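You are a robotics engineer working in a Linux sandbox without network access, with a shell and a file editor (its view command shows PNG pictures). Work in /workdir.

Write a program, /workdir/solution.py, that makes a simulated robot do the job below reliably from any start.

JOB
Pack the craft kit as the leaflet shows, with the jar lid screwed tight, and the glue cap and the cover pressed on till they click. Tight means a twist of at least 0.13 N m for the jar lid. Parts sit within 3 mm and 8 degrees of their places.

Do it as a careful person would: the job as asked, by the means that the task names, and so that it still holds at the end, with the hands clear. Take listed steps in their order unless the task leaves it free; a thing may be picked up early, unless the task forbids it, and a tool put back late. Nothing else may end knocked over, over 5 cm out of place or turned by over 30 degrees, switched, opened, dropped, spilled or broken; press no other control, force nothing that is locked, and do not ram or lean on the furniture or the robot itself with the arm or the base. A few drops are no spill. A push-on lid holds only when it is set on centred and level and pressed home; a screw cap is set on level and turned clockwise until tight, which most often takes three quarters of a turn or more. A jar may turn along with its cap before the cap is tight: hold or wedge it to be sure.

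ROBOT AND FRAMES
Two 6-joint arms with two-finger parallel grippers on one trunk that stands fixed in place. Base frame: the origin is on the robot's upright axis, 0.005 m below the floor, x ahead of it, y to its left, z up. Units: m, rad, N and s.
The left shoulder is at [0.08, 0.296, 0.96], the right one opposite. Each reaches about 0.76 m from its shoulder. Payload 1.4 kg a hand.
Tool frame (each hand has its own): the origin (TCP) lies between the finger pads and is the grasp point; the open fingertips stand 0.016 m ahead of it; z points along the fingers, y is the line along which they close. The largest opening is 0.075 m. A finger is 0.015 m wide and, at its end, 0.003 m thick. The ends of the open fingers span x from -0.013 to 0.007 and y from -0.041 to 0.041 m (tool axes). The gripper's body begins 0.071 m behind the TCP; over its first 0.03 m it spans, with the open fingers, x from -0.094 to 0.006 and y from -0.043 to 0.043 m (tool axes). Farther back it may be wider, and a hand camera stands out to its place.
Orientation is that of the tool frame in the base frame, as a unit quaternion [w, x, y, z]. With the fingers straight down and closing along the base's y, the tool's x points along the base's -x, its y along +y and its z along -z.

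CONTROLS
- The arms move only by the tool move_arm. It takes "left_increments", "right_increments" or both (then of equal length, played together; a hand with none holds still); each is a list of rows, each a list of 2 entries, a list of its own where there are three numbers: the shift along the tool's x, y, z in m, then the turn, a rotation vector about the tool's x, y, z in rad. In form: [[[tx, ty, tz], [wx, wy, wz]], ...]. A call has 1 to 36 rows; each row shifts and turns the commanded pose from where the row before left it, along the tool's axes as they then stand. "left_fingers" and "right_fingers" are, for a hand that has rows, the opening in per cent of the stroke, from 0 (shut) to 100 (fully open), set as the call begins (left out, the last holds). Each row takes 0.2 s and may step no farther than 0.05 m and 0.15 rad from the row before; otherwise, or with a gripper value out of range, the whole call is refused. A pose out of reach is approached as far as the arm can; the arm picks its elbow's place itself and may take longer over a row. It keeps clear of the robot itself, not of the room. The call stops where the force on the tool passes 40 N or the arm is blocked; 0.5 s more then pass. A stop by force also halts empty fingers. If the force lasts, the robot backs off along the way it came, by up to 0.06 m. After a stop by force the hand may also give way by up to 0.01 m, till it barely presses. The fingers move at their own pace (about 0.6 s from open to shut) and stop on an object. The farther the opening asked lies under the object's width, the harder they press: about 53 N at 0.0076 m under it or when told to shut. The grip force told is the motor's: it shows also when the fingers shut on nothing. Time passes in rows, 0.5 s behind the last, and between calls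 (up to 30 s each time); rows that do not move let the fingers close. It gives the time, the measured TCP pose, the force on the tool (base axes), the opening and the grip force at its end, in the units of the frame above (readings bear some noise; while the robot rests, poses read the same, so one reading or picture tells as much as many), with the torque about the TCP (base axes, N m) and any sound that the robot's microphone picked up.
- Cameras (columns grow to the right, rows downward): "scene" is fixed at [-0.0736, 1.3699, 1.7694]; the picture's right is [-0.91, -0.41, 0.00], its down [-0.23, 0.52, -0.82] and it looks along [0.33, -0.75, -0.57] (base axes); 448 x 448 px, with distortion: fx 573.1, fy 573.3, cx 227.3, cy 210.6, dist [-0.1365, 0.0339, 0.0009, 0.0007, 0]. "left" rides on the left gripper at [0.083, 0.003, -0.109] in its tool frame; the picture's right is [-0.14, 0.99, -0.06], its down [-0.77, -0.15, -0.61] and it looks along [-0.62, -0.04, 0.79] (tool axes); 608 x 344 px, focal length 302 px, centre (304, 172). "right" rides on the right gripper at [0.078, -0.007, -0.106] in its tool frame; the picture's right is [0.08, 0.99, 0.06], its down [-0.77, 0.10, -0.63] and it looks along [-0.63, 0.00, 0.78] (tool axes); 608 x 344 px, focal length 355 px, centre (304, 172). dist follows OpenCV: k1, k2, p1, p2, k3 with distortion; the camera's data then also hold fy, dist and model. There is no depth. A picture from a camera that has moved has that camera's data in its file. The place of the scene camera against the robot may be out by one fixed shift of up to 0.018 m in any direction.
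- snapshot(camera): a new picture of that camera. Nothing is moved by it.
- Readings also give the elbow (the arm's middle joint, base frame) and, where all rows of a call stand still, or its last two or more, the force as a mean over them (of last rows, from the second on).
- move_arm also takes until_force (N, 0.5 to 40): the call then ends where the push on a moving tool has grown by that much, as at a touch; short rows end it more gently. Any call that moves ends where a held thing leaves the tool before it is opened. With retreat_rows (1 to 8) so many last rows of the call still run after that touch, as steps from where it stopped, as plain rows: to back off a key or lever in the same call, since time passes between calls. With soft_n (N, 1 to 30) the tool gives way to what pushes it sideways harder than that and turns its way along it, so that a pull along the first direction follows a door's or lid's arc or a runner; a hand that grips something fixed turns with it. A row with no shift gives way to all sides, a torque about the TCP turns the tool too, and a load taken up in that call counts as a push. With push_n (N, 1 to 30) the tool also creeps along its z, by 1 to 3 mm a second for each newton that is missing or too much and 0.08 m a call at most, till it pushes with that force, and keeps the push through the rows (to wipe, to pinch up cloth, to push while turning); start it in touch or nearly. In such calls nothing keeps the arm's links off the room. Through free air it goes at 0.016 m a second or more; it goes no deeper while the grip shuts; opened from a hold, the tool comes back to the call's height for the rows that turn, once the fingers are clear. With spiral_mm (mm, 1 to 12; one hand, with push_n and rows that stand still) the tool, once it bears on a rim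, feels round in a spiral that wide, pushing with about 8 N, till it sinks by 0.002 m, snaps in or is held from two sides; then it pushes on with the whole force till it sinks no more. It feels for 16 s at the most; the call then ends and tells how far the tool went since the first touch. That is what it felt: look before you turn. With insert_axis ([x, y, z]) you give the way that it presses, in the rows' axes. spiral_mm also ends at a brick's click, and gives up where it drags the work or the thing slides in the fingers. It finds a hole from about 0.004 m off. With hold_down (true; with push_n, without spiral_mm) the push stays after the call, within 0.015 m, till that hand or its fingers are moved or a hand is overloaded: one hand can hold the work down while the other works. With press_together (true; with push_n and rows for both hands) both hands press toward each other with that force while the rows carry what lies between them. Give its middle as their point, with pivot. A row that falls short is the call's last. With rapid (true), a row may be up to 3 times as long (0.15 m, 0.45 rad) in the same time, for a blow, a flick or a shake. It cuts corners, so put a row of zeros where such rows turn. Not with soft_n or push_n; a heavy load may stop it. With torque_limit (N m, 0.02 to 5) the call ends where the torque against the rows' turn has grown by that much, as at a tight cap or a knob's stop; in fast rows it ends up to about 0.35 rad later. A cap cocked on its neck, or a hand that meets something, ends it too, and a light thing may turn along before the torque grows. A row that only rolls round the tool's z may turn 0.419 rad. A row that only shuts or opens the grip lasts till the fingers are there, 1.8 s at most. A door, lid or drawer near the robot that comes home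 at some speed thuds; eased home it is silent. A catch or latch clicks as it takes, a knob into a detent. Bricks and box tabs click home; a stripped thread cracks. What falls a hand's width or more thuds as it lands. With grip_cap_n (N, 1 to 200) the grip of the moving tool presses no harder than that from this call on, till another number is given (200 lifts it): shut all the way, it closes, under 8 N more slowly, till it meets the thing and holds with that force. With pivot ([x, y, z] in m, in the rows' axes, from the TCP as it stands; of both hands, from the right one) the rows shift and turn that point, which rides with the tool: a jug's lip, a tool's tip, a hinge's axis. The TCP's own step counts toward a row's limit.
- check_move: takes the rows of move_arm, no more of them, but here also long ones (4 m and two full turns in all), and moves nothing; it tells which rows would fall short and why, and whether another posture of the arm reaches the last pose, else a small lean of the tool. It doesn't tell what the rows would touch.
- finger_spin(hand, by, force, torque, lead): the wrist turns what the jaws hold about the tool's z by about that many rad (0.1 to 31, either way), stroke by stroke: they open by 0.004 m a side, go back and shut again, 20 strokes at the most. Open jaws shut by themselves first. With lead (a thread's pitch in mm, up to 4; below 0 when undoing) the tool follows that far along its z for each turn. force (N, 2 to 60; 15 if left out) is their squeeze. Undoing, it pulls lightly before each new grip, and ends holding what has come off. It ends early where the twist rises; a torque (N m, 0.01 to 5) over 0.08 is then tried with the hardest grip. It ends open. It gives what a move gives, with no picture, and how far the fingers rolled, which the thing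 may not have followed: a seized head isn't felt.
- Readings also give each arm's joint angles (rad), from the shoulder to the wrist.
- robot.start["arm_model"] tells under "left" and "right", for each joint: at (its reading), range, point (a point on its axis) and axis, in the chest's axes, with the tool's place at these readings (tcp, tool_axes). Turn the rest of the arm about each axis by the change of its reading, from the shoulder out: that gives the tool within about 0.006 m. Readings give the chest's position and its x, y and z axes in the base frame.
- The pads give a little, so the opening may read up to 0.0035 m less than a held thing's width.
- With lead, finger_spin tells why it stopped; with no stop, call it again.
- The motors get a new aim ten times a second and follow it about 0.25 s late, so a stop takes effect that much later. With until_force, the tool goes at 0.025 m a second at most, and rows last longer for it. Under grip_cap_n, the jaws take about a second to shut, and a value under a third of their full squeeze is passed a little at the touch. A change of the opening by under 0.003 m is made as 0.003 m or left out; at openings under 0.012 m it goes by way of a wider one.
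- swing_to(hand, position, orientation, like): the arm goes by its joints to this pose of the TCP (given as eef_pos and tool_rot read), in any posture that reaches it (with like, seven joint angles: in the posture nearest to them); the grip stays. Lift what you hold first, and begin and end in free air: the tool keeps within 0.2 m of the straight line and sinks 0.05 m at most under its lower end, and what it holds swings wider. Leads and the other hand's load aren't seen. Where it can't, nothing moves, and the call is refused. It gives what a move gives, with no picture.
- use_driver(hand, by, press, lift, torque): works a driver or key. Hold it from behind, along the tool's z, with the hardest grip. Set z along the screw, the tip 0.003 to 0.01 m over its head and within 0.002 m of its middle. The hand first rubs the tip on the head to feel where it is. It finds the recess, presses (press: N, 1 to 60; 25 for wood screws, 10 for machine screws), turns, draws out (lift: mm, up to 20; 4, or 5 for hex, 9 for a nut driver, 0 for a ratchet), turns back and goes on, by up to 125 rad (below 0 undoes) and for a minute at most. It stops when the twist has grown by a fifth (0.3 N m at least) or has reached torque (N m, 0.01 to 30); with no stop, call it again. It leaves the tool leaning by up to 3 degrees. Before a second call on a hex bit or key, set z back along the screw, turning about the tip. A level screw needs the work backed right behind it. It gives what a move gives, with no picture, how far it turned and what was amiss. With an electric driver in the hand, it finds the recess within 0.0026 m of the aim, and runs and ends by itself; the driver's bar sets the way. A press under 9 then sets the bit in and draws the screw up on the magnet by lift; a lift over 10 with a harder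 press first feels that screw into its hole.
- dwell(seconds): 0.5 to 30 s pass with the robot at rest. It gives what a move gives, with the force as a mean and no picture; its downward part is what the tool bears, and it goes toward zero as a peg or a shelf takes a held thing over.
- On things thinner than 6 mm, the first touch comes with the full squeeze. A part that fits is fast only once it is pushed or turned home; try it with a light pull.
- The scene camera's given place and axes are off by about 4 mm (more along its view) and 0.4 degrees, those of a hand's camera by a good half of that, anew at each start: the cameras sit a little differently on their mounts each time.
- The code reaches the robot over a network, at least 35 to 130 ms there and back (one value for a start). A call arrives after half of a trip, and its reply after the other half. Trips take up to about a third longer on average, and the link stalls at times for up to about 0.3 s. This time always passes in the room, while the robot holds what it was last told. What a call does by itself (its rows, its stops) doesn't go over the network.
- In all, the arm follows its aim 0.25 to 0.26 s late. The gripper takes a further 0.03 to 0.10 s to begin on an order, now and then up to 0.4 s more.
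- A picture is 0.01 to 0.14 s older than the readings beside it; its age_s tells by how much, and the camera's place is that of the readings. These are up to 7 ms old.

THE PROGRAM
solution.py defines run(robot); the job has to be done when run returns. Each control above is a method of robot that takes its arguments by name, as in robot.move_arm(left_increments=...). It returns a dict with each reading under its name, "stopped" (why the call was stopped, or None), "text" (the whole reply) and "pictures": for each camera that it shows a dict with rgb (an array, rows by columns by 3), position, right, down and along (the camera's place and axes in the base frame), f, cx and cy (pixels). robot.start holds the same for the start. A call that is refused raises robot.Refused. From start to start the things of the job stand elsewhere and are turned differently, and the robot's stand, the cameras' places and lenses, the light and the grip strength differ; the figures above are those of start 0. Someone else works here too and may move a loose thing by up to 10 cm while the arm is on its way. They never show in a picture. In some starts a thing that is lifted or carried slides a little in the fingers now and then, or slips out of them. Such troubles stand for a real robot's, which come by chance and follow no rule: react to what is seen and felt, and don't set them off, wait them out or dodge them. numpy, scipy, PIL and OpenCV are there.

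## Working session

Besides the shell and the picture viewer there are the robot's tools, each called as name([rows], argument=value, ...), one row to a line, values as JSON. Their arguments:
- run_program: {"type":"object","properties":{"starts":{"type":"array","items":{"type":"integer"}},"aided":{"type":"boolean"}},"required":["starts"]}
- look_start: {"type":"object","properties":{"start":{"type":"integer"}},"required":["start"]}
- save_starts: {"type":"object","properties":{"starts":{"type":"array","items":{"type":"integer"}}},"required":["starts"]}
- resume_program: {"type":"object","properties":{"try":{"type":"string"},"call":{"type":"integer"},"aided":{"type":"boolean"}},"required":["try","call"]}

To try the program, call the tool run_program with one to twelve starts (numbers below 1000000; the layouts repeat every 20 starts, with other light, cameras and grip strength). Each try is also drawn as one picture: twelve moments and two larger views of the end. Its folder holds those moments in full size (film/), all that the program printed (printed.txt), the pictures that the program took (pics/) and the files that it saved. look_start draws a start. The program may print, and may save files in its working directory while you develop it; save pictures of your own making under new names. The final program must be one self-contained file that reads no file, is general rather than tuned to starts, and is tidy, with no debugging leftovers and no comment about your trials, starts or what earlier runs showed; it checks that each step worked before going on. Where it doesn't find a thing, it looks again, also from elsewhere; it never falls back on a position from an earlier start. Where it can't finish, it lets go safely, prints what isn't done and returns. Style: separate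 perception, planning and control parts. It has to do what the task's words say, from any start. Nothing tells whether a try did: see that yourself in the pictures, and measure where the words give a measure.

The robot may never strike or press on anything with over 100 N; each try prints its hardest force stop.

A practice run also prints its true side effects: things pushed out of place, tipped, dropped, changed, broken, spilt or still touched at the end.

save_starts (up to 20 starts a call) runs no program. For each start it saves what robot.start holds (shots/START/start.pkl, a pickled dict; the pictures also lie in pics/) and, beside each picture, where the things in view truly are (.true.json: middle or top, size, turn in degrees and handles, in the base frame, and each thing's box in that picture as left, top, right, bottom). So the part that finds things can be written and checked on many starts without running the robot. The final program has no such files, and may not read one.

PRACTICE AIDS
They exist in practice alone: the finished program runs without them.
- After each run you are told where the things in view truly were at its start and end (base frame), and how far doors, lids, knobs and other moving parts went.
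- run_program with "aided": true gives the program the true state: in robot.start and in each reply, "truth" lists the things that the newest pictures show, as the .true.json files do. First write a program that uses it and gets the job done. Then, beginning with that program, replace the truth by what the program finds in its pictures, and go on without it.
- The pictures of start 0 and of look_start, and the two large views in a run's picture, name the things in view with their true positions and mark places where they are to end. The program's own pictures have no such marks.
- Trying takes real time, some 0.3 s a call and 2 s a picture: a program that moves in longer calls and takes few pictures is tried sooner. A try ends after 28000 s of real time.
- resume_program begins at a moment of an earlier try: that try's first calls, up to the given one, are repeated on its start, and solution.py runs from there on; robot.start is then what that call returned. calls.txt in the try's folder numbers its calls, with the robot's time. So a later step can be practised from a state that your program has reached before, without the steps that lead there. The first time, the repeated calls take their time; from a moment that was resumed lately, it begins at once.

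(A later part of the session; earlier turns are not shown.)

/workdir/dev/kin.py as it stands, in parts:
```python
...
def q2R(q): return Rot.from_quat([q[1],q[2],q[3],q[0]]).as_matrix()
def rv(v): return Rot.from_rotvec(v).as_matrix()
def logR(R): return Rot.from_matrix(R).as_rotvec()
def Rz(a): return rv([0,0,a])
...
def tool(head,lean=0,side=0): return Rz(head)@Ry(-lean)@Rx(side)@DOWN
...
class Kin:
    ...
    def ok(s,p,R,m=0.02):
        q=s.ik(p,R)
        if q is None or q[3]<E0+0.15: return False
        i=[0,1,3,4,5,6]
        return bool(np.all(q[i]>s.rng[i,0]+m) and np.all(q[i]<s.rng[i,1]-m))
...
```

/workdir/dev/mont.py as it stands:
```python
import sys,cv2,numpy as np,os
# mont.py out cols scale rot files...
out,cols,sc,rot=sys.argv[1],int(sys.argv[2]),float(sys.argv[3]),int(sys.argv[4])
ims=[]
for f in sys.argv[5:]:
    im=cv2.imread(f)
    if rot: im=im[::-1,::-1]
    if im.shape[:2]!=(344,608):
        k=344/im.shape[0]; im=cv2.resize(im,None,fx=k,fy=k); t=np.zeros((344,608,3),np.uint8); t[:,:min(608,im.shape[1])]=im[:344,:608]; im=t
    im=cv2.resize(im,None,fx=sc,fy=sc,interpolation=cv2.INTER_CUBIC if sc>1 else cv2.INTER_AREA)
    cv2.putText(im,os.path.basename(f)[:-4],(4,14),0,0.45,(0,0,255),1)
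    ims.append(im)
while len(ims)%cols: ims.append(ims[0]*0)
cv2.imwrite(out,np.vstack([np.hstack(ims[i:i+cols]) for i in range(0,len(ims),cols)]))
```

save_starts(starts=[20,21,23,27,34,38,40,41,43,47,54,58,60,80])

```text
shots/20: start.pkl, pics/000_scene.true.json, pics/000_right.true.json, pics/000_left.true.json
shots/21: start.pkl, pics/000_scene.true.json, pics/000_right.true.json, pics/000_left.true.json
shots/23: start.pkl, pics/000_scene.true.json, pics/000_right.true.json, pics/000_left.true.json
shots/27: start.pkl, pics/000_scene.true.json, pics/000_right.true.json, pics/000_left.true.json
shots/34: start.pkl, pics/000_scene.true.json, pics/000_right.true.json, pics/000_left.true.json
shots/38: start.pkl, pics/000_scene.true.json, pics/000_right.true.json, pics/000_left.true.json
shots/40: start.pkl, pics/000_scene.true.json, pics/000_right.true.json, pics/000_left.true.json
shots/41: start.pkl, pics/000_scene.true.json, pics/000_right.true.json, pics/000_left.true.json
shots/43: start.pkl, pics/000_scene.true.json, pics/000_right.true.json, pics/000_left.true.json
shots/47: start.pkl, pics/000_scene.true.json, pics/000_right.true.json, pics/000_left.true.json
shots/54: start.pkl, pics/000_scene.true.json, pics/000_right.true.json, pics/000_left.true.json
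shots/58: start.pkl, pics/000_scene.true.json, pics/000_right.true.json, pics/000_left.true.json
shots/60: start.pkl, pics/000_scene.true.json, pics/000_right.true.json, pics/000_left.true.json
shots/80: start.pkl, pics/000_scene.true.json, pics/000_right.true.json, pics/000_left.true.json
```

```bash
cd /workdir; python3 - <<'E'
import json,pickle,numpy as np
for i in (0,20,40,60,80,1,21,41,3,23,43,7,27,47,14,34,54,18,38,58):
    T={}
    for c in('scene','left','right'):
        for t in json.load(open(f'/workdir/shots/{i}/pics/000_{c}.true.json'))['things']:
            T[(t['name'],tuple(t['centre']))]=t
    s=pickle.load(open(f'shots/{i}/start.pkl','rb'))
    print(i,'; '.join(f"{t['name'].replace('chalk pastel','ch').replace('kit ','').replace(' block','').replace('glitter ','').replace('yarn ','').replace('sticker ','').replace('glue ','').replace('bottle cap','cap').replace('jar lid','lid')} {t['centre'][0]:.2f},{t['centre'][1]:.2f}"+(f" y{t['yaw']:.0f}" if 'kit' in t['name'] else '')+(f" T{t['tilt']}" if t['tilt'] else '') for t in T.values() if 'ball' not in t['name']), 'z',min(t['foot_top_z'][0] for t in T.values()),[t['size'][0] for t in T.values() if t['name']=='kit base'],np.round(s['pictures']['scene']['position'],2))
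E
python3 -c "
import pkgutil; print([m.name for m in pkgutil.iter_modules() if 'site-packages' in str(m.module_finder)])"
```

```text
0 base 0.59,0.07 y-92; ch 0.46,0.04; ch 0.41,-0.12; ch 0.41,0.43; ch 0.47,0.24; bottle 0.67,0.23; jar 0.42,0.17; spool 0.34,0.20; roll 0.47,-0.01; stamp 0.58,0.33; cap 0.36,-0.21; lid 0.78,-0.14; cover 0.55,-0.21 y-65 z 0.745 [0.228] [-0.07  1.37  1.77]
20 base 0.59,0.07 y-92; ch 0.46,0.04; ch 0.41,-0.12; ch 0.41,0.43; ch 0.47,0.24; bottle 0.67,0.23; jar 0.42,0.17; spool 0.34,0.20; roll 0.47,-0.01; stamp 0.58,0.33; cap 0.36,-0.21; lid 0.78,-0.14; cover 0.55,-0.21 y-65 z 0.745 [0.228] [0.26 0.81 1.37]
40 base 0.59,0.07 y-92; ch 0.46,0.04; ch 0.41,-0.12; ch 0.41,0.43; ch 0.47,0.24; bottle 0.67,0.23; jar 0.42,0.17; spool 0.34,0.20; roll 0.47,-0.01; stamp 0.58,0.33; cap 0.36,-0.21; lid 0.78,-0.14; cover 0.55,-0.21 y-65 z 0.745 [0.228] [0.27 0.06 1.82]
60 base 0.59,0.07 y-92; ch 0.46,0.04; ch 0.41,-0.12; ch 0.41,0.43; ch 0.47,0.24; bottle 0.67,0.23; jar 0.42,0.17; spool 0.34,0.20; roll 0.47,-0.01; stamp 0.58,0.33; cap 0.36,-0.21; lid 0.78,-0.14; cover 0.55,-0.21 y-65 z 0.745 [0.228] [0.12 1.06 1.59]
80 base 0.59,0.07 y-92; ch 0.46,0.04; ch 0.41,-0.12; ch 0.41,0.43; ch 0.47,0.24; bottle 0.67,0.23; jar 0.42,0.17; spool 0.34,0.20; roll 0.47,-0.01; stamp 0.58,0.33; cap 0.36,-0.21; lid 0.78,-0.14; cover 0.55,-0.21 y-65 z 0.745 [0.228] [-0.45  1.67  2.01]
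1 base 0.67,0.09 y104; ch 0.46,0.02; ch 0.41,-0.07; ch 0.43,0.27; ch 0.64,0.49; bottle 0.59,0.36; jar 0.58,0.27; spool 0.40,0.38; roll 0.50,0.32; stamp 0.46,0.21; cap 0.44,0.11; lid 0.38,-0.13; cover 0.58,-0.21 y106 z 0.73 [0.227] [0.19 0.76 1.47]
21 base 0.67,0.09 y104; ch 0.46,0.02; ch 0.41,-0.07; ch 0.43,0.27; ch 0.64,0.49; bottle 0.59,0.36; jar 0.58,0.27; spool 0.40,0.38; roll 0.50,0.32; stamp 0.46,0.21; cap 0.44,0.11; lid 0.38,-0.13; cover 0.58,-0.21 y106 z 0.73 [0.227] [-0.15  0.9   1.65]
41 base 0.67,0.09 y104; ch 0.46,0.02; ch 0.41,-0.07; ch 0.43,0.27; ch 0.64,0.49; bottle 0.59,0.36; jar 0.58,0.27; spool 0.40,0.38; roll 0.50,0.32; stamp 0.46,0.21; cap 0.44,0.11; lid 0.38,-0.13; cover 0.58,-0.21 y106 z 0.73 [0.227] [-0.06  0.98  1.63]
3 base 0.55,-0.05 y-105; ch 0.54,0.19; ch 0.77,0.23; ch 0.36,0.04; ch 0.41,-0.06; bottle 0.47,0.22; jar 0.39,0.31; spool 0.46,0.04; roll 0.38,0.17; stamp 0.60,0.12; cap 0.41,-0.21; lid 0.57,0.29; cover 0.55,-0.41 y-13 z 0.731 [0.228] [0.39 0.76 1.43]
23 base 0.55,-0.05 y-105; ch 0.54,0.19; ch 0.77,0.23; ch 0.36,0.04; ch 0.41,-0.06; bottle 0.47,0.22; jar 0.39,0.31; spool 0.46,0.04; roll 0.38,0.17; stamp 0.60,0.12; cap 0.41,-0.21; lid 0.57,0.29; cover 0.55,-0.41 y-13 z 0.731 [0.228] [0.39 0.62 1.6 ]
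43 base 0.55,-0.05 y-105; ch 0.54,0.19; ch 0.77,0.23; ch 0.36,0.04; ch 0.41,-0.06; bottle 0.47,0.22; jar 0.39,0.31; spool 0.46,0.04; roll 0.38,0.17; stamp 0.60,0.12; cap 0.41,-0.21; lid 0.57,0.29; cover 0.55,-0.41 y-13 z 0.731 [0.228] [0.25 0.8  1.86]
7 base 0.48,0.11 y118; ch 0.42,0.30; ch 0.62,0.02; ch 0.23,0.21; ch 0.33,0.29; bottle 0.40,-0.10; jar 0.30,0.05; spool 0.29,0.18; roll 0.54,0.35; stamp 0.56,0.26; cap 0.53,-0.11; lid 0.65,-0.10; cover 0.77,-0.32 y121 z 0.733 [0.234] [ 0.6  -0.41  1.8 ]
27 base 0.48,0.11 y118; ch 0.42,0.30; ch 0.62,0.02; ch 0.23,0.21; ch 0.33,0.29; bottle 0.40,-0.10; jar 0.30,0.05; spool 0.29,0.18; roll 0.54,0.35; stamp 0.56,0.26; cap 0.53,-0.11; lid 0.65,-0.10; cover 0.77,-0.32 y121 z 0.733 [0.234] [ 0.39 -0.15  1.85]
47 base 0.48,0.11 y118; ch 0.42,0.30; ch 0.62,0.02; ch 0.23,0.21; ch 0.33,0.29; bottle 0.40,-0.10; jar 0.30,0.05; spool 0.29,0.18; roll 0.54,0.35; stamp 0.56,0.26; cap 0.53,-0.11; lid 0.65,-0.10; cover 0.77,-0.32 y121 z 0.733 [0.234] [ 0.27 -0.29  1.81]
14 base 0.52,0.06 y-79; ch 0.70,0.11; ch 0.49,-0.16; ch 0.67,0.27; ch 0.44,0.33; bottle 0.36,0.34; jar 0.48,0.20; spool 0.39,0.20; roll 0.55,0.28; stamp 0.50,-0.35; cap 0.37,0.10; lid 0.71,0.02; cover 0.68,-0.29 y-69 z 0.743 [0.236] [0.29 0.63 1.43]
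34 base 0.52,0.06 y-79; ch 0.70,0.11; ch 0.49,-0.16; ch 0.67,0.27; ch 0.44,0.33; bottle 0.36,0.34; jar 0.48,0.20; spool 0.39,0.20; roll 0.55,0.28; stamp 0.50,-0.35; cap 0.37,0.10; lid 0.71,0.02; cover 0.68,-0.29 y-69 z 0.743 [0.236] [ 0.34 -0.03  1.84]
54 base 0.52,0.06 y-79; ch 0.70,0.11; ch 0.49,-0.16; ch 0.67,0.27; ch 0.44,0.33; bottle 0.36,0.34; jar 0.48,0.20; spool 0.39,0.20; roll 0.55,0.28; stamp 0.50,-0.35; cap 0.37,0.10; lid 0.71,0.02; cover 0.68,-0.29 y-69 z 0.743 [0.236] [0.32 0.61 1.47]
18 base 0.49,0.14 y-37; ch 0.69,0.13; ch 0.52,-0.23; ch 0.71,0.02; ch 0.55,-0.11; bottle 0.35,0.33; jar 0.40,0.06; spool 0.46,-0.14; roll 0.28,0.16; stamp 0.39,-0.03; cap 0.27,0.33; lid 0.18,0.23; cover 0.75,-0.15 y-171 z 0.744 [0.235] [ 0.19 -0.11  1.77]
38 base 0.49,0.14 y-37; ch 0.69,0.13; ch 0.52,-0.23; ch 0.71,0.02; ch 0.55,-0.11; bottle 0.35,0.33; jar 0.40,0.06; spool 0.46,-0.14; roll 0.28,0.16; stamp 0.39,-0.03; cap 0.27,0.33; lid 0.18,0.23; cover 0.75,-0.15 y-171 z 0.744 [0.235] [ 0.21 -0.15  1.77]
58 base 0.49,0.14 y-37; ch 0.69,0.13; ch 0.52,-0.23; ch 0.71,0.02; ch 0.55,-0.11; bottle 0.35,0.33; jar 0.40,0.06; spool 0.46,-0.14; roll 0.28,0.16; stamp 0.39,-0.03; lid 0.18,0.23; cover 0.75,-0.15 y-171 z 0.744 [0.235] [0.28 0.04 1.79]
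['OpenGL', 'PIL', 'absl', 'etils', 'fsspec', 'glfw', 'importlib_resources', 'mujoco', 'numpy', 'scipy', 'typing_extensions', 'zipp']
```

```bash
cd /workdir; cat > dev/xlib.py <<'E'
import numpy as np,pickle,time
from kin import *
class X:
    def __init__(s,robot,quiet=False):
        s.r=robot; s.st=dict(robot.start); s.K={h:Kin(h,robot.start['arm_model'][h]) for h in('left','right')} if 'arm_model' in robot.start else {h:Kin(h,pickle.load(open('/workdir/shots/0/start.pkl','rb'))['arm_model'][h]) for h in('left','right')}
        s.shots=[]; s.T={}; s.quiet=quiet; s.note(robot.start)
    def note(s,r):
        if 'time' in r: s.st=r
        n=0
        for t in r.get('truth') or []:
            if t['name']=='chalk pastel':
                c=np.array(t['centre']); ks=[k for k in s.T if k.startswith('chalk')]
                k=min(ks,key=lambda k:np.linalg.norm(s.T[k]['centre']-c),default=None)
                if k is None or (np.linalg.norm(s.T[k]['centre']-c)>0.01 and len(ks)<4): k='chalk%d'%len(ks)
                s.T[k]=t
            else: s.T[t['name']]=t
    def pose(s,h): return np.array(s.st[h+'_eef_pos']),q2R(s.st[h+'_tool_rot'])
    def c(s,n): return np.array(s.T[n]['centre'])
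    def extra(s,r): 
        base=('time','left_','right_','chest','left joints allow','right joints allow')
        return ' | '.join(l for l in r['text'].split('\n') if not l.startswith(base))
    def show(s,h,tag=''):
        r=s.st
        print(f"{tag} t={r['time']} p={r[h+'_eef_pos']} F={r[h+'_wrist_force']} M={r[h+'_moment']} o={r[h+'_opening']} g={r[h+'_gripper_force']} {s.extra(r)}")
    def rows(s,h,rows,f=None,**kw):
        if f is not None: kw[h+'_fingers']=f
        r=s.r.move_arm(**{h+'_increments':rows},**kw); s.note(r); return r
    def still(s,h,n=1,f=None,**kw): return s.rows(h,[[[0,0,0],[0,0,0]]]*n,f,**kw)
    def go(s,h,p,R=None,v=0.04,w_=0.13,f=None,**kw):
        p0,R0=s.pose(h); p=np.array(p,float)
        if R is None: R=R0
        w=logR(R0.T@R)
        n=int(max(np.linalg.norm(p-p0)/v,np.linalg.norm(w)/w_))+1
        rows=[];Rc=R0
        for i in range(n):
            rows.append([(Rc.T@(p-p0)/n).tolist(),(w/n).tolist()]); Rc=Rc@rv(w/n)
            if not s.K[h].ok(p0+(p-p0)*(i+1)/n,Rc,0.0): print('UNREACH',h,np.round(p,3),i,n); return None
        r=s.rows(h,rows,f,**kw)
        if not s.quiet or s.extra(r): print('go',h,np.round(p,3),'err',np.round(1000*(r[h+'_eef_pos']-p),1),np.round(np.degrees(logR(q2R(r[h+'_tool_rot'])@R.T)),1),r[h+'_wrist_force'],s.extra(r))
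        return r
    def snap(s,c,tag=''):
        r=s.r.snapshot(camera=c); s.note(r)
        s.shots.append(dict(cam=c,tag=tag,pic=r['pictures'][c],truth=r.get('truth'),st={k:v for k,v in s.st.items() if k not in('pictures','truth','text')}))
        return r['pictures'][c]
    def head(s,h,p):
        d=np.array(p)-s.K[h].root; return np.arctan2(d[1],d[0])
    def save(s): pickle.dump(s.shots,open('shots.pkl','wb'))
E
cat > solution.py <<'E'
import sys; sys.path.insert(0,'/workdir/dev')
from xlib import *
def run(robot):
    x=X(robot)
    try:
        b=x.c('kit base'); z0=x.T['kit base']['foot_top_z'][0]
        h='right' if b[1]<0 else 'left'; o='left' if h=='right' else 'right'
        sg=1 if o=='left' else -1
        x.go(o,[0.25,0.45*sg,0.95],tool(0.6*sg))
        hd=x.head(h,b)
        for d,z,dh,lean in [((0,0),0.17,0,0.15),((0,0),0.12,0,0.1),((0.03,0),0.09,0,0.1),((0.03,0),0.09,0.7,0.1),((0.03,0),0.09,1.5,0.),((0.0,0),0.11,-0.7,0.1),((0.0,0),0.12,-1.5,0.),((0.05,0),0.11,0,0.4),
                 ((0.05,0.06),0.07,0,0.2),((0.05,0.0),0.07,0,0.2),((0.05,-0.06),0.07,0,0.2),((0,-0.06),0.07,0,0.1),((0,0),0.07,0,0.1),((0,0.06),0.07,0,0.1),((0,0),0.16,0,0.2)]:
            if x.go(h,[b[0]+d[0],b[1]+d[1],z0+z],tool(hd+dh,lean)): x.still(h); x.snap(h,'base')
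        for hh in (h,o):
            for n,t in list(x.T.items()):
                c=np.array(t['centre'])
                if 'ball' in n or n in('kit base','leaflet') or (c[1]>0)!=(hh=='left'): continue
                d=np.linalg.norm((c-x.K[hh].root)[:2]); lean=np.clip((d-0.42)*3.5,0,0.8)
                R=tool(x.head(hh,c),lean); top=t['foot_top_z'][1]
                if not x.go(hh,[c[0],c[1],z0+0.15],R): continue
                x.snap(hh,n)
                if x.go(hh,[c[0],c[1],top+0.03],R): x.still(hh); x.snap(hh,n)
                x.go(hh,[c[0],c[1],z0+0.15],R)
            sg=1 if hh=='left' else -1
            x.go(hh,[0.25,0.45*sg,0.95],tool(0.6*sg))
        x.snap('scene')
    finally: x.save()
E
```

```text
(no output)
```

run_program(starts=[17,19], aided=true)

```text
start 17: the program ran to its end; ended at 101 s after 121 calls; force stops 0; side effects: none; picture: runs/006_start17/film.png
truly, at the start (base frame, m): kit base middle [0.405, -0.135, 0.763], turned -83.0 degrees; chalk pastel middle [0.211, -0.072, 0.75], turned 46.0 degrees; chalk pastel middle [0.429, 0.109, 0.75], turned 60.0 degrees; chalk pastel middle [0.486, 0.098, 0.75], turned 154.0 degrees; chalk pastel middle [0.537, -0.041, 0.75], turned -38.0 degrees; glue bottle middle [0.231, 0.193, 0.772], turned 124.0 degrees; glitter jar middle [0.318, 0.166, 0.764], turned 92.0 degrees; yarn spool middle [0.207, -0.23, 0.763], turned -139.0 degrees; sticker roll middle [0.379, 0.026, 0.753], turned 156.0 degrees; stamp block middle [0.538, -0.135, 0.756], turned -2.0 degrees; bottle cap middle [0.252, 0.08, 0.753], turned -135.0 degrees; jar lid middle [0.293, -0.189, 0.749], turned 83.0 degrees; kit cover middle [0.39, -0.448, 0.792], turned -41.0 degrees; leaflet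 middle [0.726, -0.103, 0.882], turned -92.0 degrees
truly, at the end (base frame, m): kit base middle [0.405, -0.135, 0.763], turned -83.0 degrees; chalk pastel middle [0.211, -0.072, 0.75], turned 46.0 degrees; chalk pastel middle [0.429, 0.109, 0.75], turned 60.0 degrees; chalk pastel middle [0.486, 0.098, 0.75], turned 154.0 degrees; chalk pastel middle [0.537, -0.041, 0.75], turned -38.0 degrees; glue bottle middle [0.231, 0.193, 0.772], turned 124.0 degrees; glitter jar middle [0.318, 0.166, 0.764], turned 92.0 degrees; yarn spool middle [0.207, -0.23, 0.763], turned -139.0 degrees; sticker roll middle [0.379, 0.026, 0.753], turned 156.0 degrees; bottle cap middle [0.252, 0.08, 0.753], turned -135.0 degrees; jar lid middle [0.293, -0.189, 0.749], turned 83.0 degrees; kit cover middle [0.39, -0.448, 0.792], turned -41.0 degrees
 -1.9] [ 0.1  0.2 -0.4] [-0.3, 0.0, -1.5] 
go right [ 0.538 -0.135  0.893] err [-1.1  3.5  3.4] [-0.  -0.3  0.7] [1.9, 0.4, 1.8] 
go right [ 0.538 -0.135  0.799] err [-0.3 -0.6  0.9] [ 0.1 -0.1 -0.2] [0.1, -1.2, 1.6] 
go right [ 0.538 -0.135  0.893] err [-0.3 -1.  -6. ] [-0.1  0.3 -0.1] [0.6, 0.0, -2.1] 
go right [ 0.293 -0.189  0.893] err [2.3 0.9 2.4] [ 0.2  0.1 -0.1] [3.7, 1.4, 0.4] 
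go right [ 0.293 -0.189  0.784] err [-0.7 -0.1  2. ] [ 0.2 -0.1 -0.2] [0.1, -0.4, 1.1] 
go right [ 0.293 -0.189  0.893] err [-1.5 -0.1 -2.3] [0.  0.  0.2] [0.9, -0.3, -2.6] 
go right [ 0.39  -0.448  0.893] err [-0.5  0.4  3.1] [-0.5 -0.   0.1] [-4.9, 2.7, -1.3] 
go right [ 0.39  -0.448  0.871] err [-0.2  0.3  0.9] [-0.4 -0.  -0.1] [-1.3, 0.2, 1.6] 
go right [ 0.39  -0.448  0.893] err [ 0.3 -0.4 -3.7] [ 0.3 -0.1 -0.4] [0.2, -0.2, -2.2] 
go right [ 0.25 -0.45  0.95] err [ 1.7 -0.6  0.4] [-0.  -0.5 -0.2] [2.8, -1.3, 0.9] 
go left [0.429 0.109 0.893] err [-3.2 -2.1  2.3] [-0.2 -0.1 -0.2] [-5.1, 2.7, 0.0] 
go left [0.429 0.109 0.788] err [ 1.  -0.5  1.6] [-0.2 -0.1 -0.2] [-0.5, -0.5, 0.8] 
go left [0.429 0.109 0.893] err [-1.2 -0.8 -5.3] [-0.   0.5 -0.3] [2.5, -0.7, -1.9] 
go left [0.486 0.098 0.893] err [0.4 1.1 2.5] [ 0.4 -0.2  0. ] [6.5, -2.7, 0.6] 
go left [0.486 0.098 0.788] err [1.6 0.7 1.6] [-0.  -0.4  0.2] [-4.9, 1.8, 0.3] 
go left [0.486 0.098 0.893] err [-0.4  0.4 -1.3] [ 0.1  0.2 -0.1] [-6.0, 3.2, -1.6] 
go left [0.231 0.193 0.893] err [ 2.6 -3.2 -0.5] [-0.5 -0.2 -0.2] [1.6, 1.1, 0.6] 
go left [0.231 0.193 0.831] err [-3.   1.2  1.6] [-0.1  0.   0.1] [0.0, 0.1, 1.7] 
go left [0.231 0.193 0.893] err [-0.3 -0.1 -2.7] [ 0.1  0.2 -0. ] [-0.2, 0.5, -2.6] 
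go left [0.318 0.166 0.893] err [0.6 0.3 1.1] [ 0.1 -0.1  0.3] [-2.6, 1.6, -1.8] 
go left [0.318 0.166 0.815] err [ 0.1 -0.3  2.3] [ 0.1 -0.1  0.2] [0.3, 0.1, 1.4] 
go left [0.318 0.166 0.893] err [-0.4  0.4 -3.4] [ 0.2  0.2 -0.2] [-0.1, 0.8, -2.1] 
go left [0.379 0.026 0.893] err [0.7 0.2 3.4] [-0.6 -0.3  0.4] [-4.9, 3.7, -1.3] 
go left [0.379 0.026 0.793] err [ 0.5 -0.4  0.8] [-0.   0.1  0.1] [-0.8, 1.0, 0.8] 
go left [0.379 0.026 0.893] err [-0.3  0.5 -3. ] [ 0.3  0.3 -0.2] [-0.6, 1.0, -1.6] 
go left [0.252 0.08  0.893] err [1.4 2.2 1.3] [ 0.1 -0.  -0.4] [1.8, -2.6, 0.2] 
go left [0.252 0.08  0.793] err [ 0.5 -2.5  1.2] [-0.  -0.1 -0.3] [-0.5, 1.5, 2.1] 
go left [0.252 0.08  0.893] err [-1.6  1.1 -1.5] [ 0.2  0.1 -0.4] [0.6, 1.3, -2.1] 
go left [0.25 0.45 0.95] err [-4.3 -1.  -1.4] [ 0.2 -0.2  0.6] [-2.3, -1.7, -1.8]

start 19: the program ran to its end; ended at 109 s after 121 calls; force stops 0; side effects: none; picture: runs/006_start19/film.png
truly, at the start (base frame, m): kit base middle [0.441, 0.102, 0.765], turned -70.0 degrees; chalk pastel middle [0.368, 0.263, 0.752], turned 29.0 degrees; chalk pastel middle [0.416, 0.511, 0.752], turned -107.0 degrees; chalk pastel middle [0.303, -0.129, 0.752], turned -38.0 degrees; chalk pastel middle [0.469, 0.26, 0.752], turned 100.0 degrees; glue bottle middle [0.314, 0.391, 0.774], turned -76.0 degrees; glitter jar middle [0.307, 0.25, 0.766], turned 115.0 degrees; yarn spool middle [0.582, 0.01, 0.765], turned 80.0 degrees; sticker roll middle [0.3, 0.12, 0.754], turned 131.0 degrees; stamp block middle [0.328, -0.333, 0.758], turned -83.0 degrees; bottle cap middle [0.242, 0.428, 0.754], turned -82.0 degrees; jar lid middle [0.441, 0.362, 0.75], turned 143.0 degrees; kit cover middle [0.52, -0.209, 0.794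], turned 79.0 degrees
truly, at the end (base frame, m): kit base middle [0.441, 0.102, 0.765], turned -70.0 degrees; chalk pastel middle [0.368, 0.263, 0.752], turned 29.0 degrees; chalk pastel middle [0.416, 0.511, 0.752], turned -107.0 degrees; chalk pastel middle [0.303, -0.129, 0.752], turned -38.0 degrees; chalk pastel middle [0.469, 0.26, 0.752], turned 100.0 degrees; glue bottle middle [0.314, 0.391, 0.774], turned -76.0 degrees; glitter jar middle [0.307, 0.25, 0.766], turned 115.0 degrees; yarn spool middle [0.582, 0.01, 0.765], turned 80.0 degrees; sticker roll middle [0.3, 0.12, 0.754], turned 131.0 degrees; stamp block middle [0.328, -0.333, 0.758], turned -83.0 degrees; bottle cap middle [0.242, 0.428, 0.754], turned -82.0 degrees; jar lid middle [0.441, 0.362, 0.75], turned 143.0 degrees; kit cover middle [0.52, -0.209, 0.794], turned 79.0 degrees
4] [ 0.  -0.6  0. ] [-5.0, -1.7, -0.2] the right forearm leant on something, up to 13 N | hardest press of base, trunk or arm so far: 39 N | stops so far: 1
go left [0.441 0.362 0.785] err [-4.   2.3  1.4] [-0.1  0.1 -0.1] [0.2, -1.5, 1.5] the right forearm leant on something, up to 13 N | hardest press of base, trunk or arm so far: 39 N | stops so far: 1
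go left [0.441 0.362 0.895] err [ 2.1 -0.7 -4.3] [-0.2  0.4 -0.4] [-1.1, 0.2, -1.8] the right forearm leant on something, up to 12 N | hardest press of base, trunk or arm so far: 39 N | stops so far: 1
go left [0.25 0.45 0.95] err [ 1.3 -2.4  2.5] [ 0.6 -0.3  0.3] [2.7, 1.3, 0.9] the right forearm leant on something, up to 14 N | hardest press of base, trunk or arm so far: 39 N | stops so far: 1
go right [ 0.303 -0.129  0.895] err [ 2.  -4.1 -6.2] [-0.5 -0.  -0.9] [-2.7, -2.2, -0.2] the right forearm leant on something, up to 11 N | hardest press of base, trunk or arm so far: 39 N | stops so far: 1
go right [ 0.303 -0.129  0.789] err [ 1.2 -4.1  0.7] [-0.4 -0.1 -0.1] [2.0, 2.2, -0.1] hardest press of base, trunk or arm so far: 39 N | stops so far: 1
go right [ 0.303 -0.129  0.895] err [2.2 2.2 0.5] [-0.3  0.1  0.5] [-1.7, -0.2, -1.4] hardest press of base, trunk or arm so far: 39 N | stops so far: 1
go right [ 0.328 -0.333  0.895] err [-1.9 -0.6  0.7] [ 0.2 -0.1 -0.3] [-3.2, 1.4, -0.6] hardest press of base, trunk or arm so far: 39 N | stops so far: 1
go right [ 0.328 -0.333  0.801] err [-0.8  0.1 -0.4] [ 0.2 -0.1 -0.2] [-0.9, -0.9, 1.4] hardest press of base, trunk or arm so far: 39 N | stops so far: 1
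go right [ 0.328 -0.333  0.895] err [ 1.  -2.5 -2.5] [0.2 0.1 0.1] [-0.5, 1.0, -1.3] hardest press of base, trunk or arm so far: 39 N | stops so far: 1
go right [ 0.52  -0.209  0.895] err [-3.7  2.5  0.2] [ 0.  -0.6 -0. ] [-2.8, -0.5, -0.8] hardest press of base, trunk or arm so far: 39 N | stops so far: 1
go right [ 0.52  -0.209  0.873] err [0.3 0.  3.5] [-0.2  0.2 -0. ] [-2.3, -0.8, 1.3] hardest press of base, trunk or arm so far: 39 N | stops so far: 1
go right [ 0.52  -0.209  0.895] err [ 2.6 -0.1 -2.1] [-0.1 -0.   0.3] [-5.6, -0.8, -1.0] hardest press of base, trunk or arm so far: 39 N | stops so far: 1
go right [ 0.25 -0.45  0.95] err [ 88.3  84.7 -14.4] [ 5.5 -8.3 21.1] [1.5, 5.4, -0.5] the right forearm leant on something, up to 22 N | hardest press of base, trunk or arm so far: 39 N | stops so far: 2 | stopped in row 10 (right hand): the arm was blocked; the commanded pose is now the measured one
```

```bash
cd /workdir; head -3 runs/006_start19/printed.txt | cut -c1-400; f=($(ls runs/006_start17/pics/*_right.png | tail -n +2)); python3 dev/mont.py v/a.png 3 1 1 ${f[@]:0:15}; python3 dev/mont.py v/b.png 2 1 0 runs/006_start19/film/01*.png runs/006_start19/pics/000_right.png
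```

```text
go right [ 0.25 -0.45  0.95] err [11.  90.3 10.4] [ 5.6 -1.4 11.9] [0.2, 6.5, 1.4] the right forearm leant on something, up to 40 N | hardest press of base, trunk or arm so far: 39 N | stops so far: 1 | stopped in row 9 (right hand): the arm was blocked (forearm on something outside); the commanded pose is now the measured one
go left [0.441 0.102 0.915] err [-2.6  1.9  3.2] [ 0.1 -0.   0.2] [0.4, -1.4, -0.2] the right forearm leant on something, up to 12 N | hardest press of base, trunk or arm so far: 39 N | stops so far: 1
go left [0.441 0.102 0.865] err [ 2.7 -0.1 -0.1] [-0.3 -0.2 -0.1] [2.1, 0.7, 2.0] the right forearm leant on something, up to 13 N | hardest press of base, trunk or arm so far: 39 N | stops so far: 1
```

View /workdir/v/a.png

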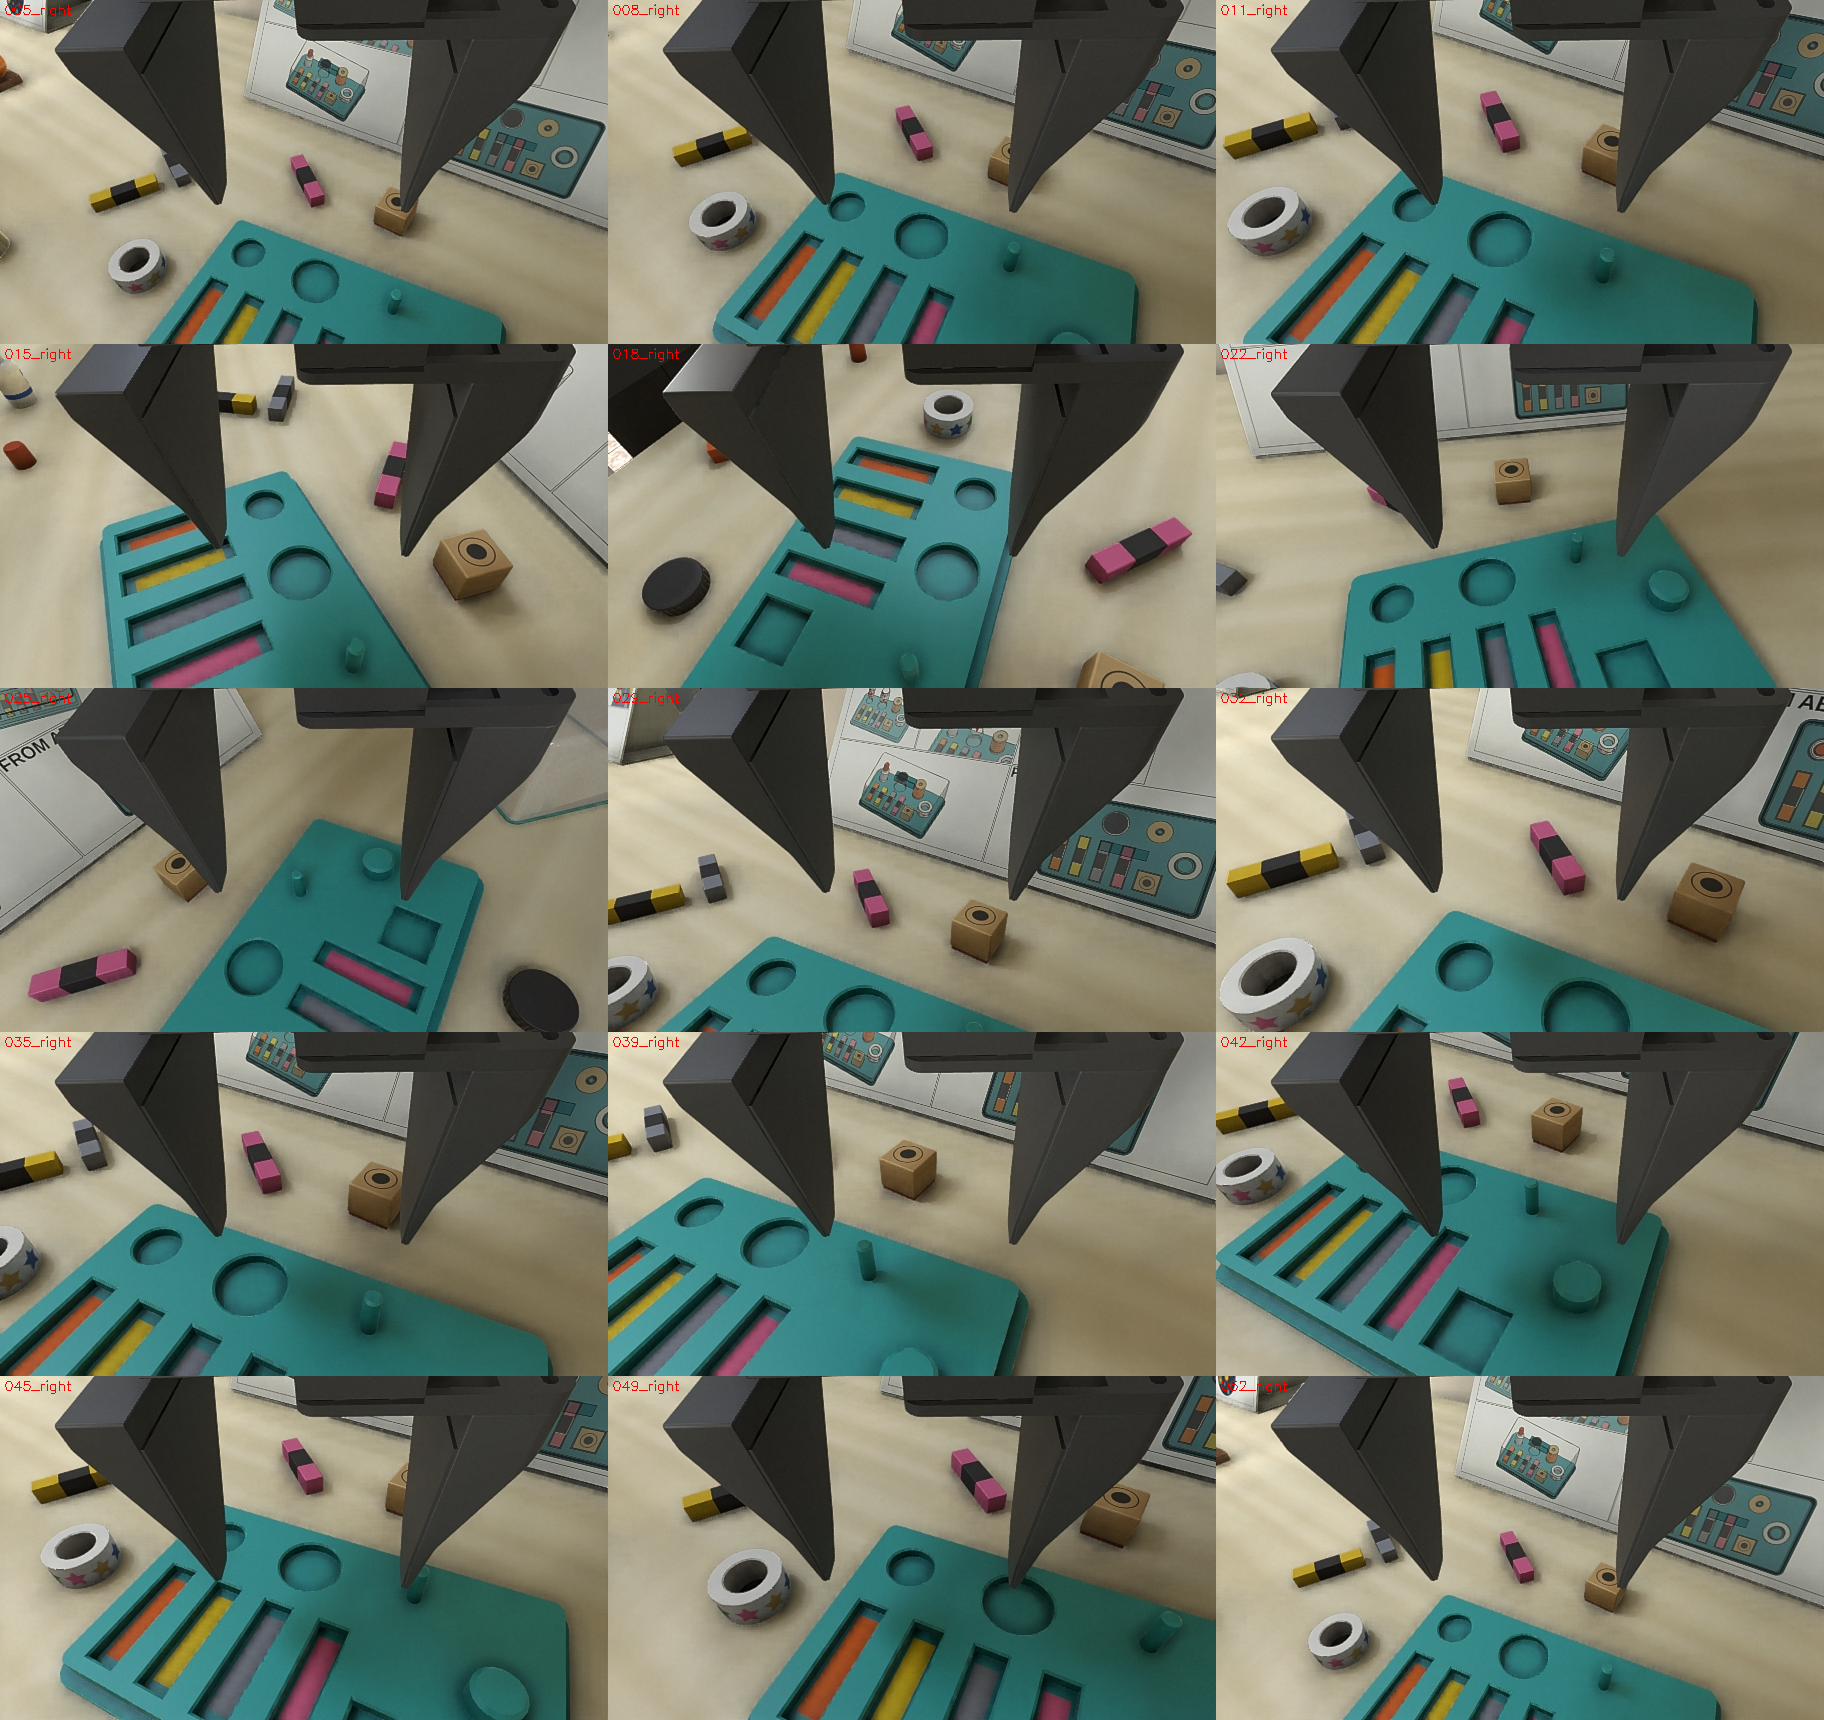

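View /workdir/v/b.png

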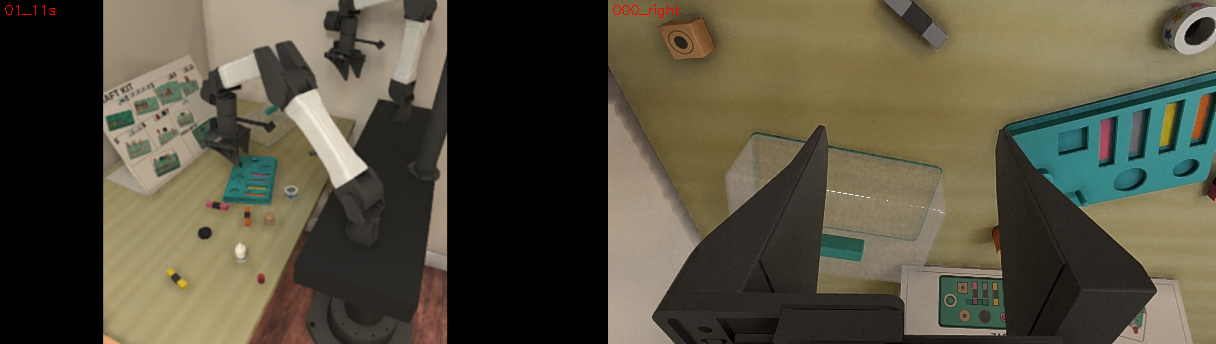

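```bash
cd /workdir; cat > dev/crops.py <<'E'
import pickle,sys,cv2,numpy as np
def proj(p,X):
    d=np.array(X)-p['position']; z=d@p['along']; return np.stack([p['cx']+p['f']*(d@p['right'])/z,p['cy']+p['f']*(d@p['down'])/z],-1)
ims=[]
for r in sys.argv[1:]:
  S=pickle.load(open(f'runs/{r}/shots.pkl','rb'))
  last={}
  for s in S: last[s['tag']]=s
  for n,s in last.items():
    t=[t for t in s['truth'] if t['name']==n]
    if not t: continue
    u=proj(s['pic'],t[0]['centre'])
    im=cv2.getRectSubPix(s['pic']['rgb'][:,:,::-1].copy(),(150,150),tuple(map(float,u)))[::-1,::-1]
    im=cv2.resize(im,None,fx=2.6,fy=2.6,interpolation=cv2.INTER_CUBIC); cv2.circle(im,(195,195),2,(0,255,0),-1); ims.append(im)
while len(ims)%4: ims.append(ims[0]*0)
cv2.imwrite('v/a.png',np.vstack([np.hstack(ims[i:i+4]) for i in range(0,len(ims),4)]))
E
python3 dev/crops.py 006_start17 006_start19
```

```text
(no output)
```

View /workdir/v/a.png

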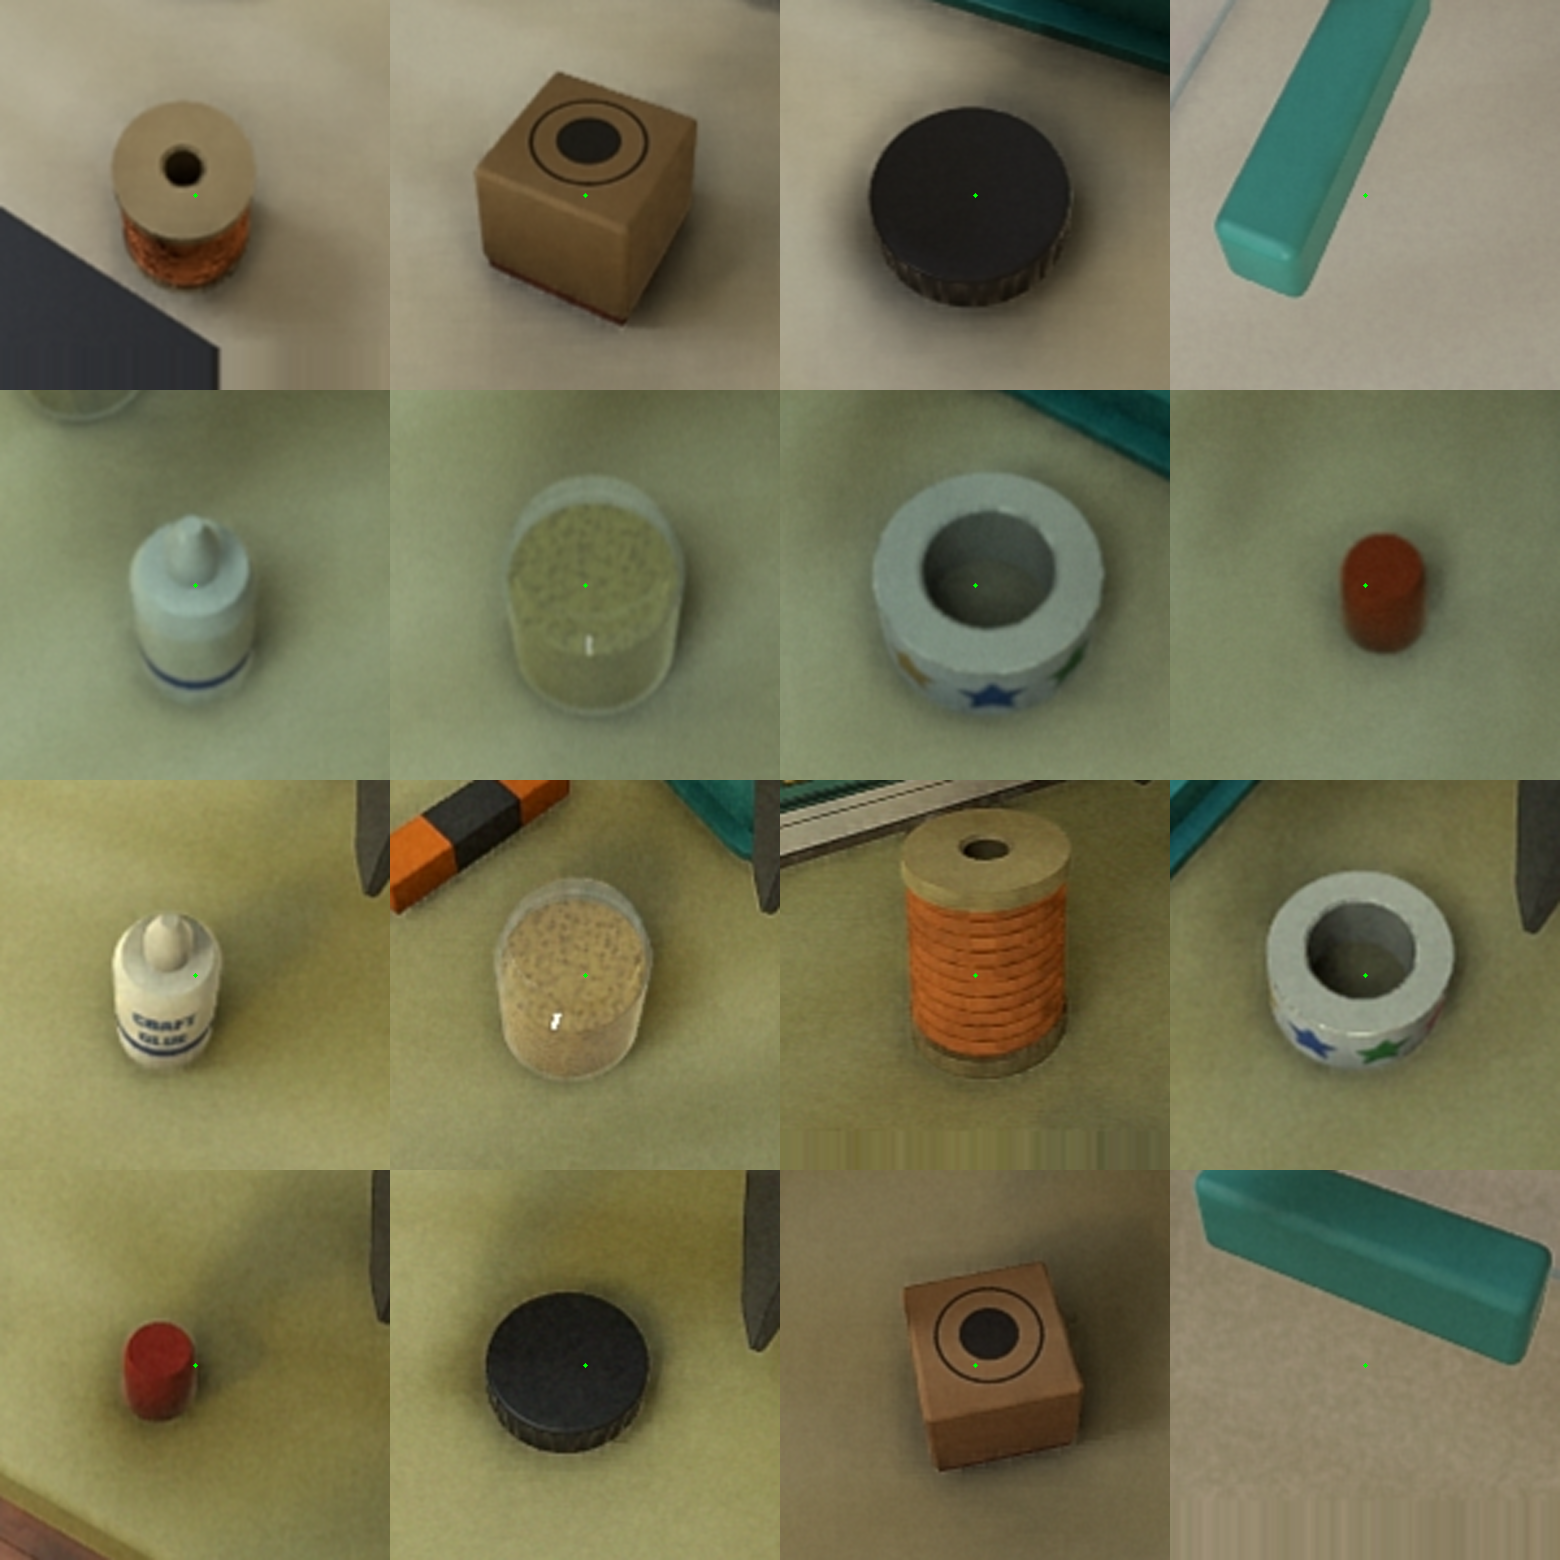

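```bash
cd /workdir; cat > dev/rect.py <<'E'
import pickle,sys,cv2,numpy as np
sys.path.insert(0,'dev')
from kin import *
def proj(p,X):
    d=np.array(X)-p['position']; z=d@p['along']; return np.stack([p['cx']+p['f']*(d@p['right'])/z,p['cy']+p['f']*(d@p['down'])/z],-1)
S=pickle.load(open(f'runs/006_start17/shots.pkl','rb'))
s=S[11]; t=[t for t in s['truth'] if t['name']=='kit base'][0]; print(t)
sc=t['size'][0]/0.230
k=6
xs,ys=np.meshgrid((np.arange(260*k)/k-130)*1e-3*sc,(85-np.arange(170*k)/k)*1e-3*sc)
P=np.stack([xs,ys,xs*0+0.016],-1)@Rz(np.radians(t['yaw'])).T+[t['centre'][0],t['centre'][1],t['foot_top_z'][0]]
u=proj(s['pic'],P).astype(np.float32)
im=cv2.remap(s['pic']['rgb'][:,:,::-1].copy(),u[...,0],u[...,1],cv2.INTER_CUBIC)
im=np.clip(im*1.4,0,255).astype(np.uint8)
for x in range(-120,130,10):
    for y in range(-80,90,10): cv2.circle(im,((x+130)*k,(85-y)*k),1,(0,0,255),-1)
    cv2.putText(im,str(x),((x+130)*k-12,12),0,0.4,(0,0,255))
for y in range(-80,90,10): cv2.putText(im,str(y),(0,(85-y)*k+4),0,0.4,(0,0,255))
cv2.imwrite('v/a.png',im)
E
python3 dev/rect.py
```

```text
{'name': 'kit base', 'centre': [0.405, -0.135, 0.763], 'size': [0.232, 0.145, 0.04], 'yaw': -83.0, 'tilt': 0, 'foot_top_z': [0.743, 0.783]}
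```

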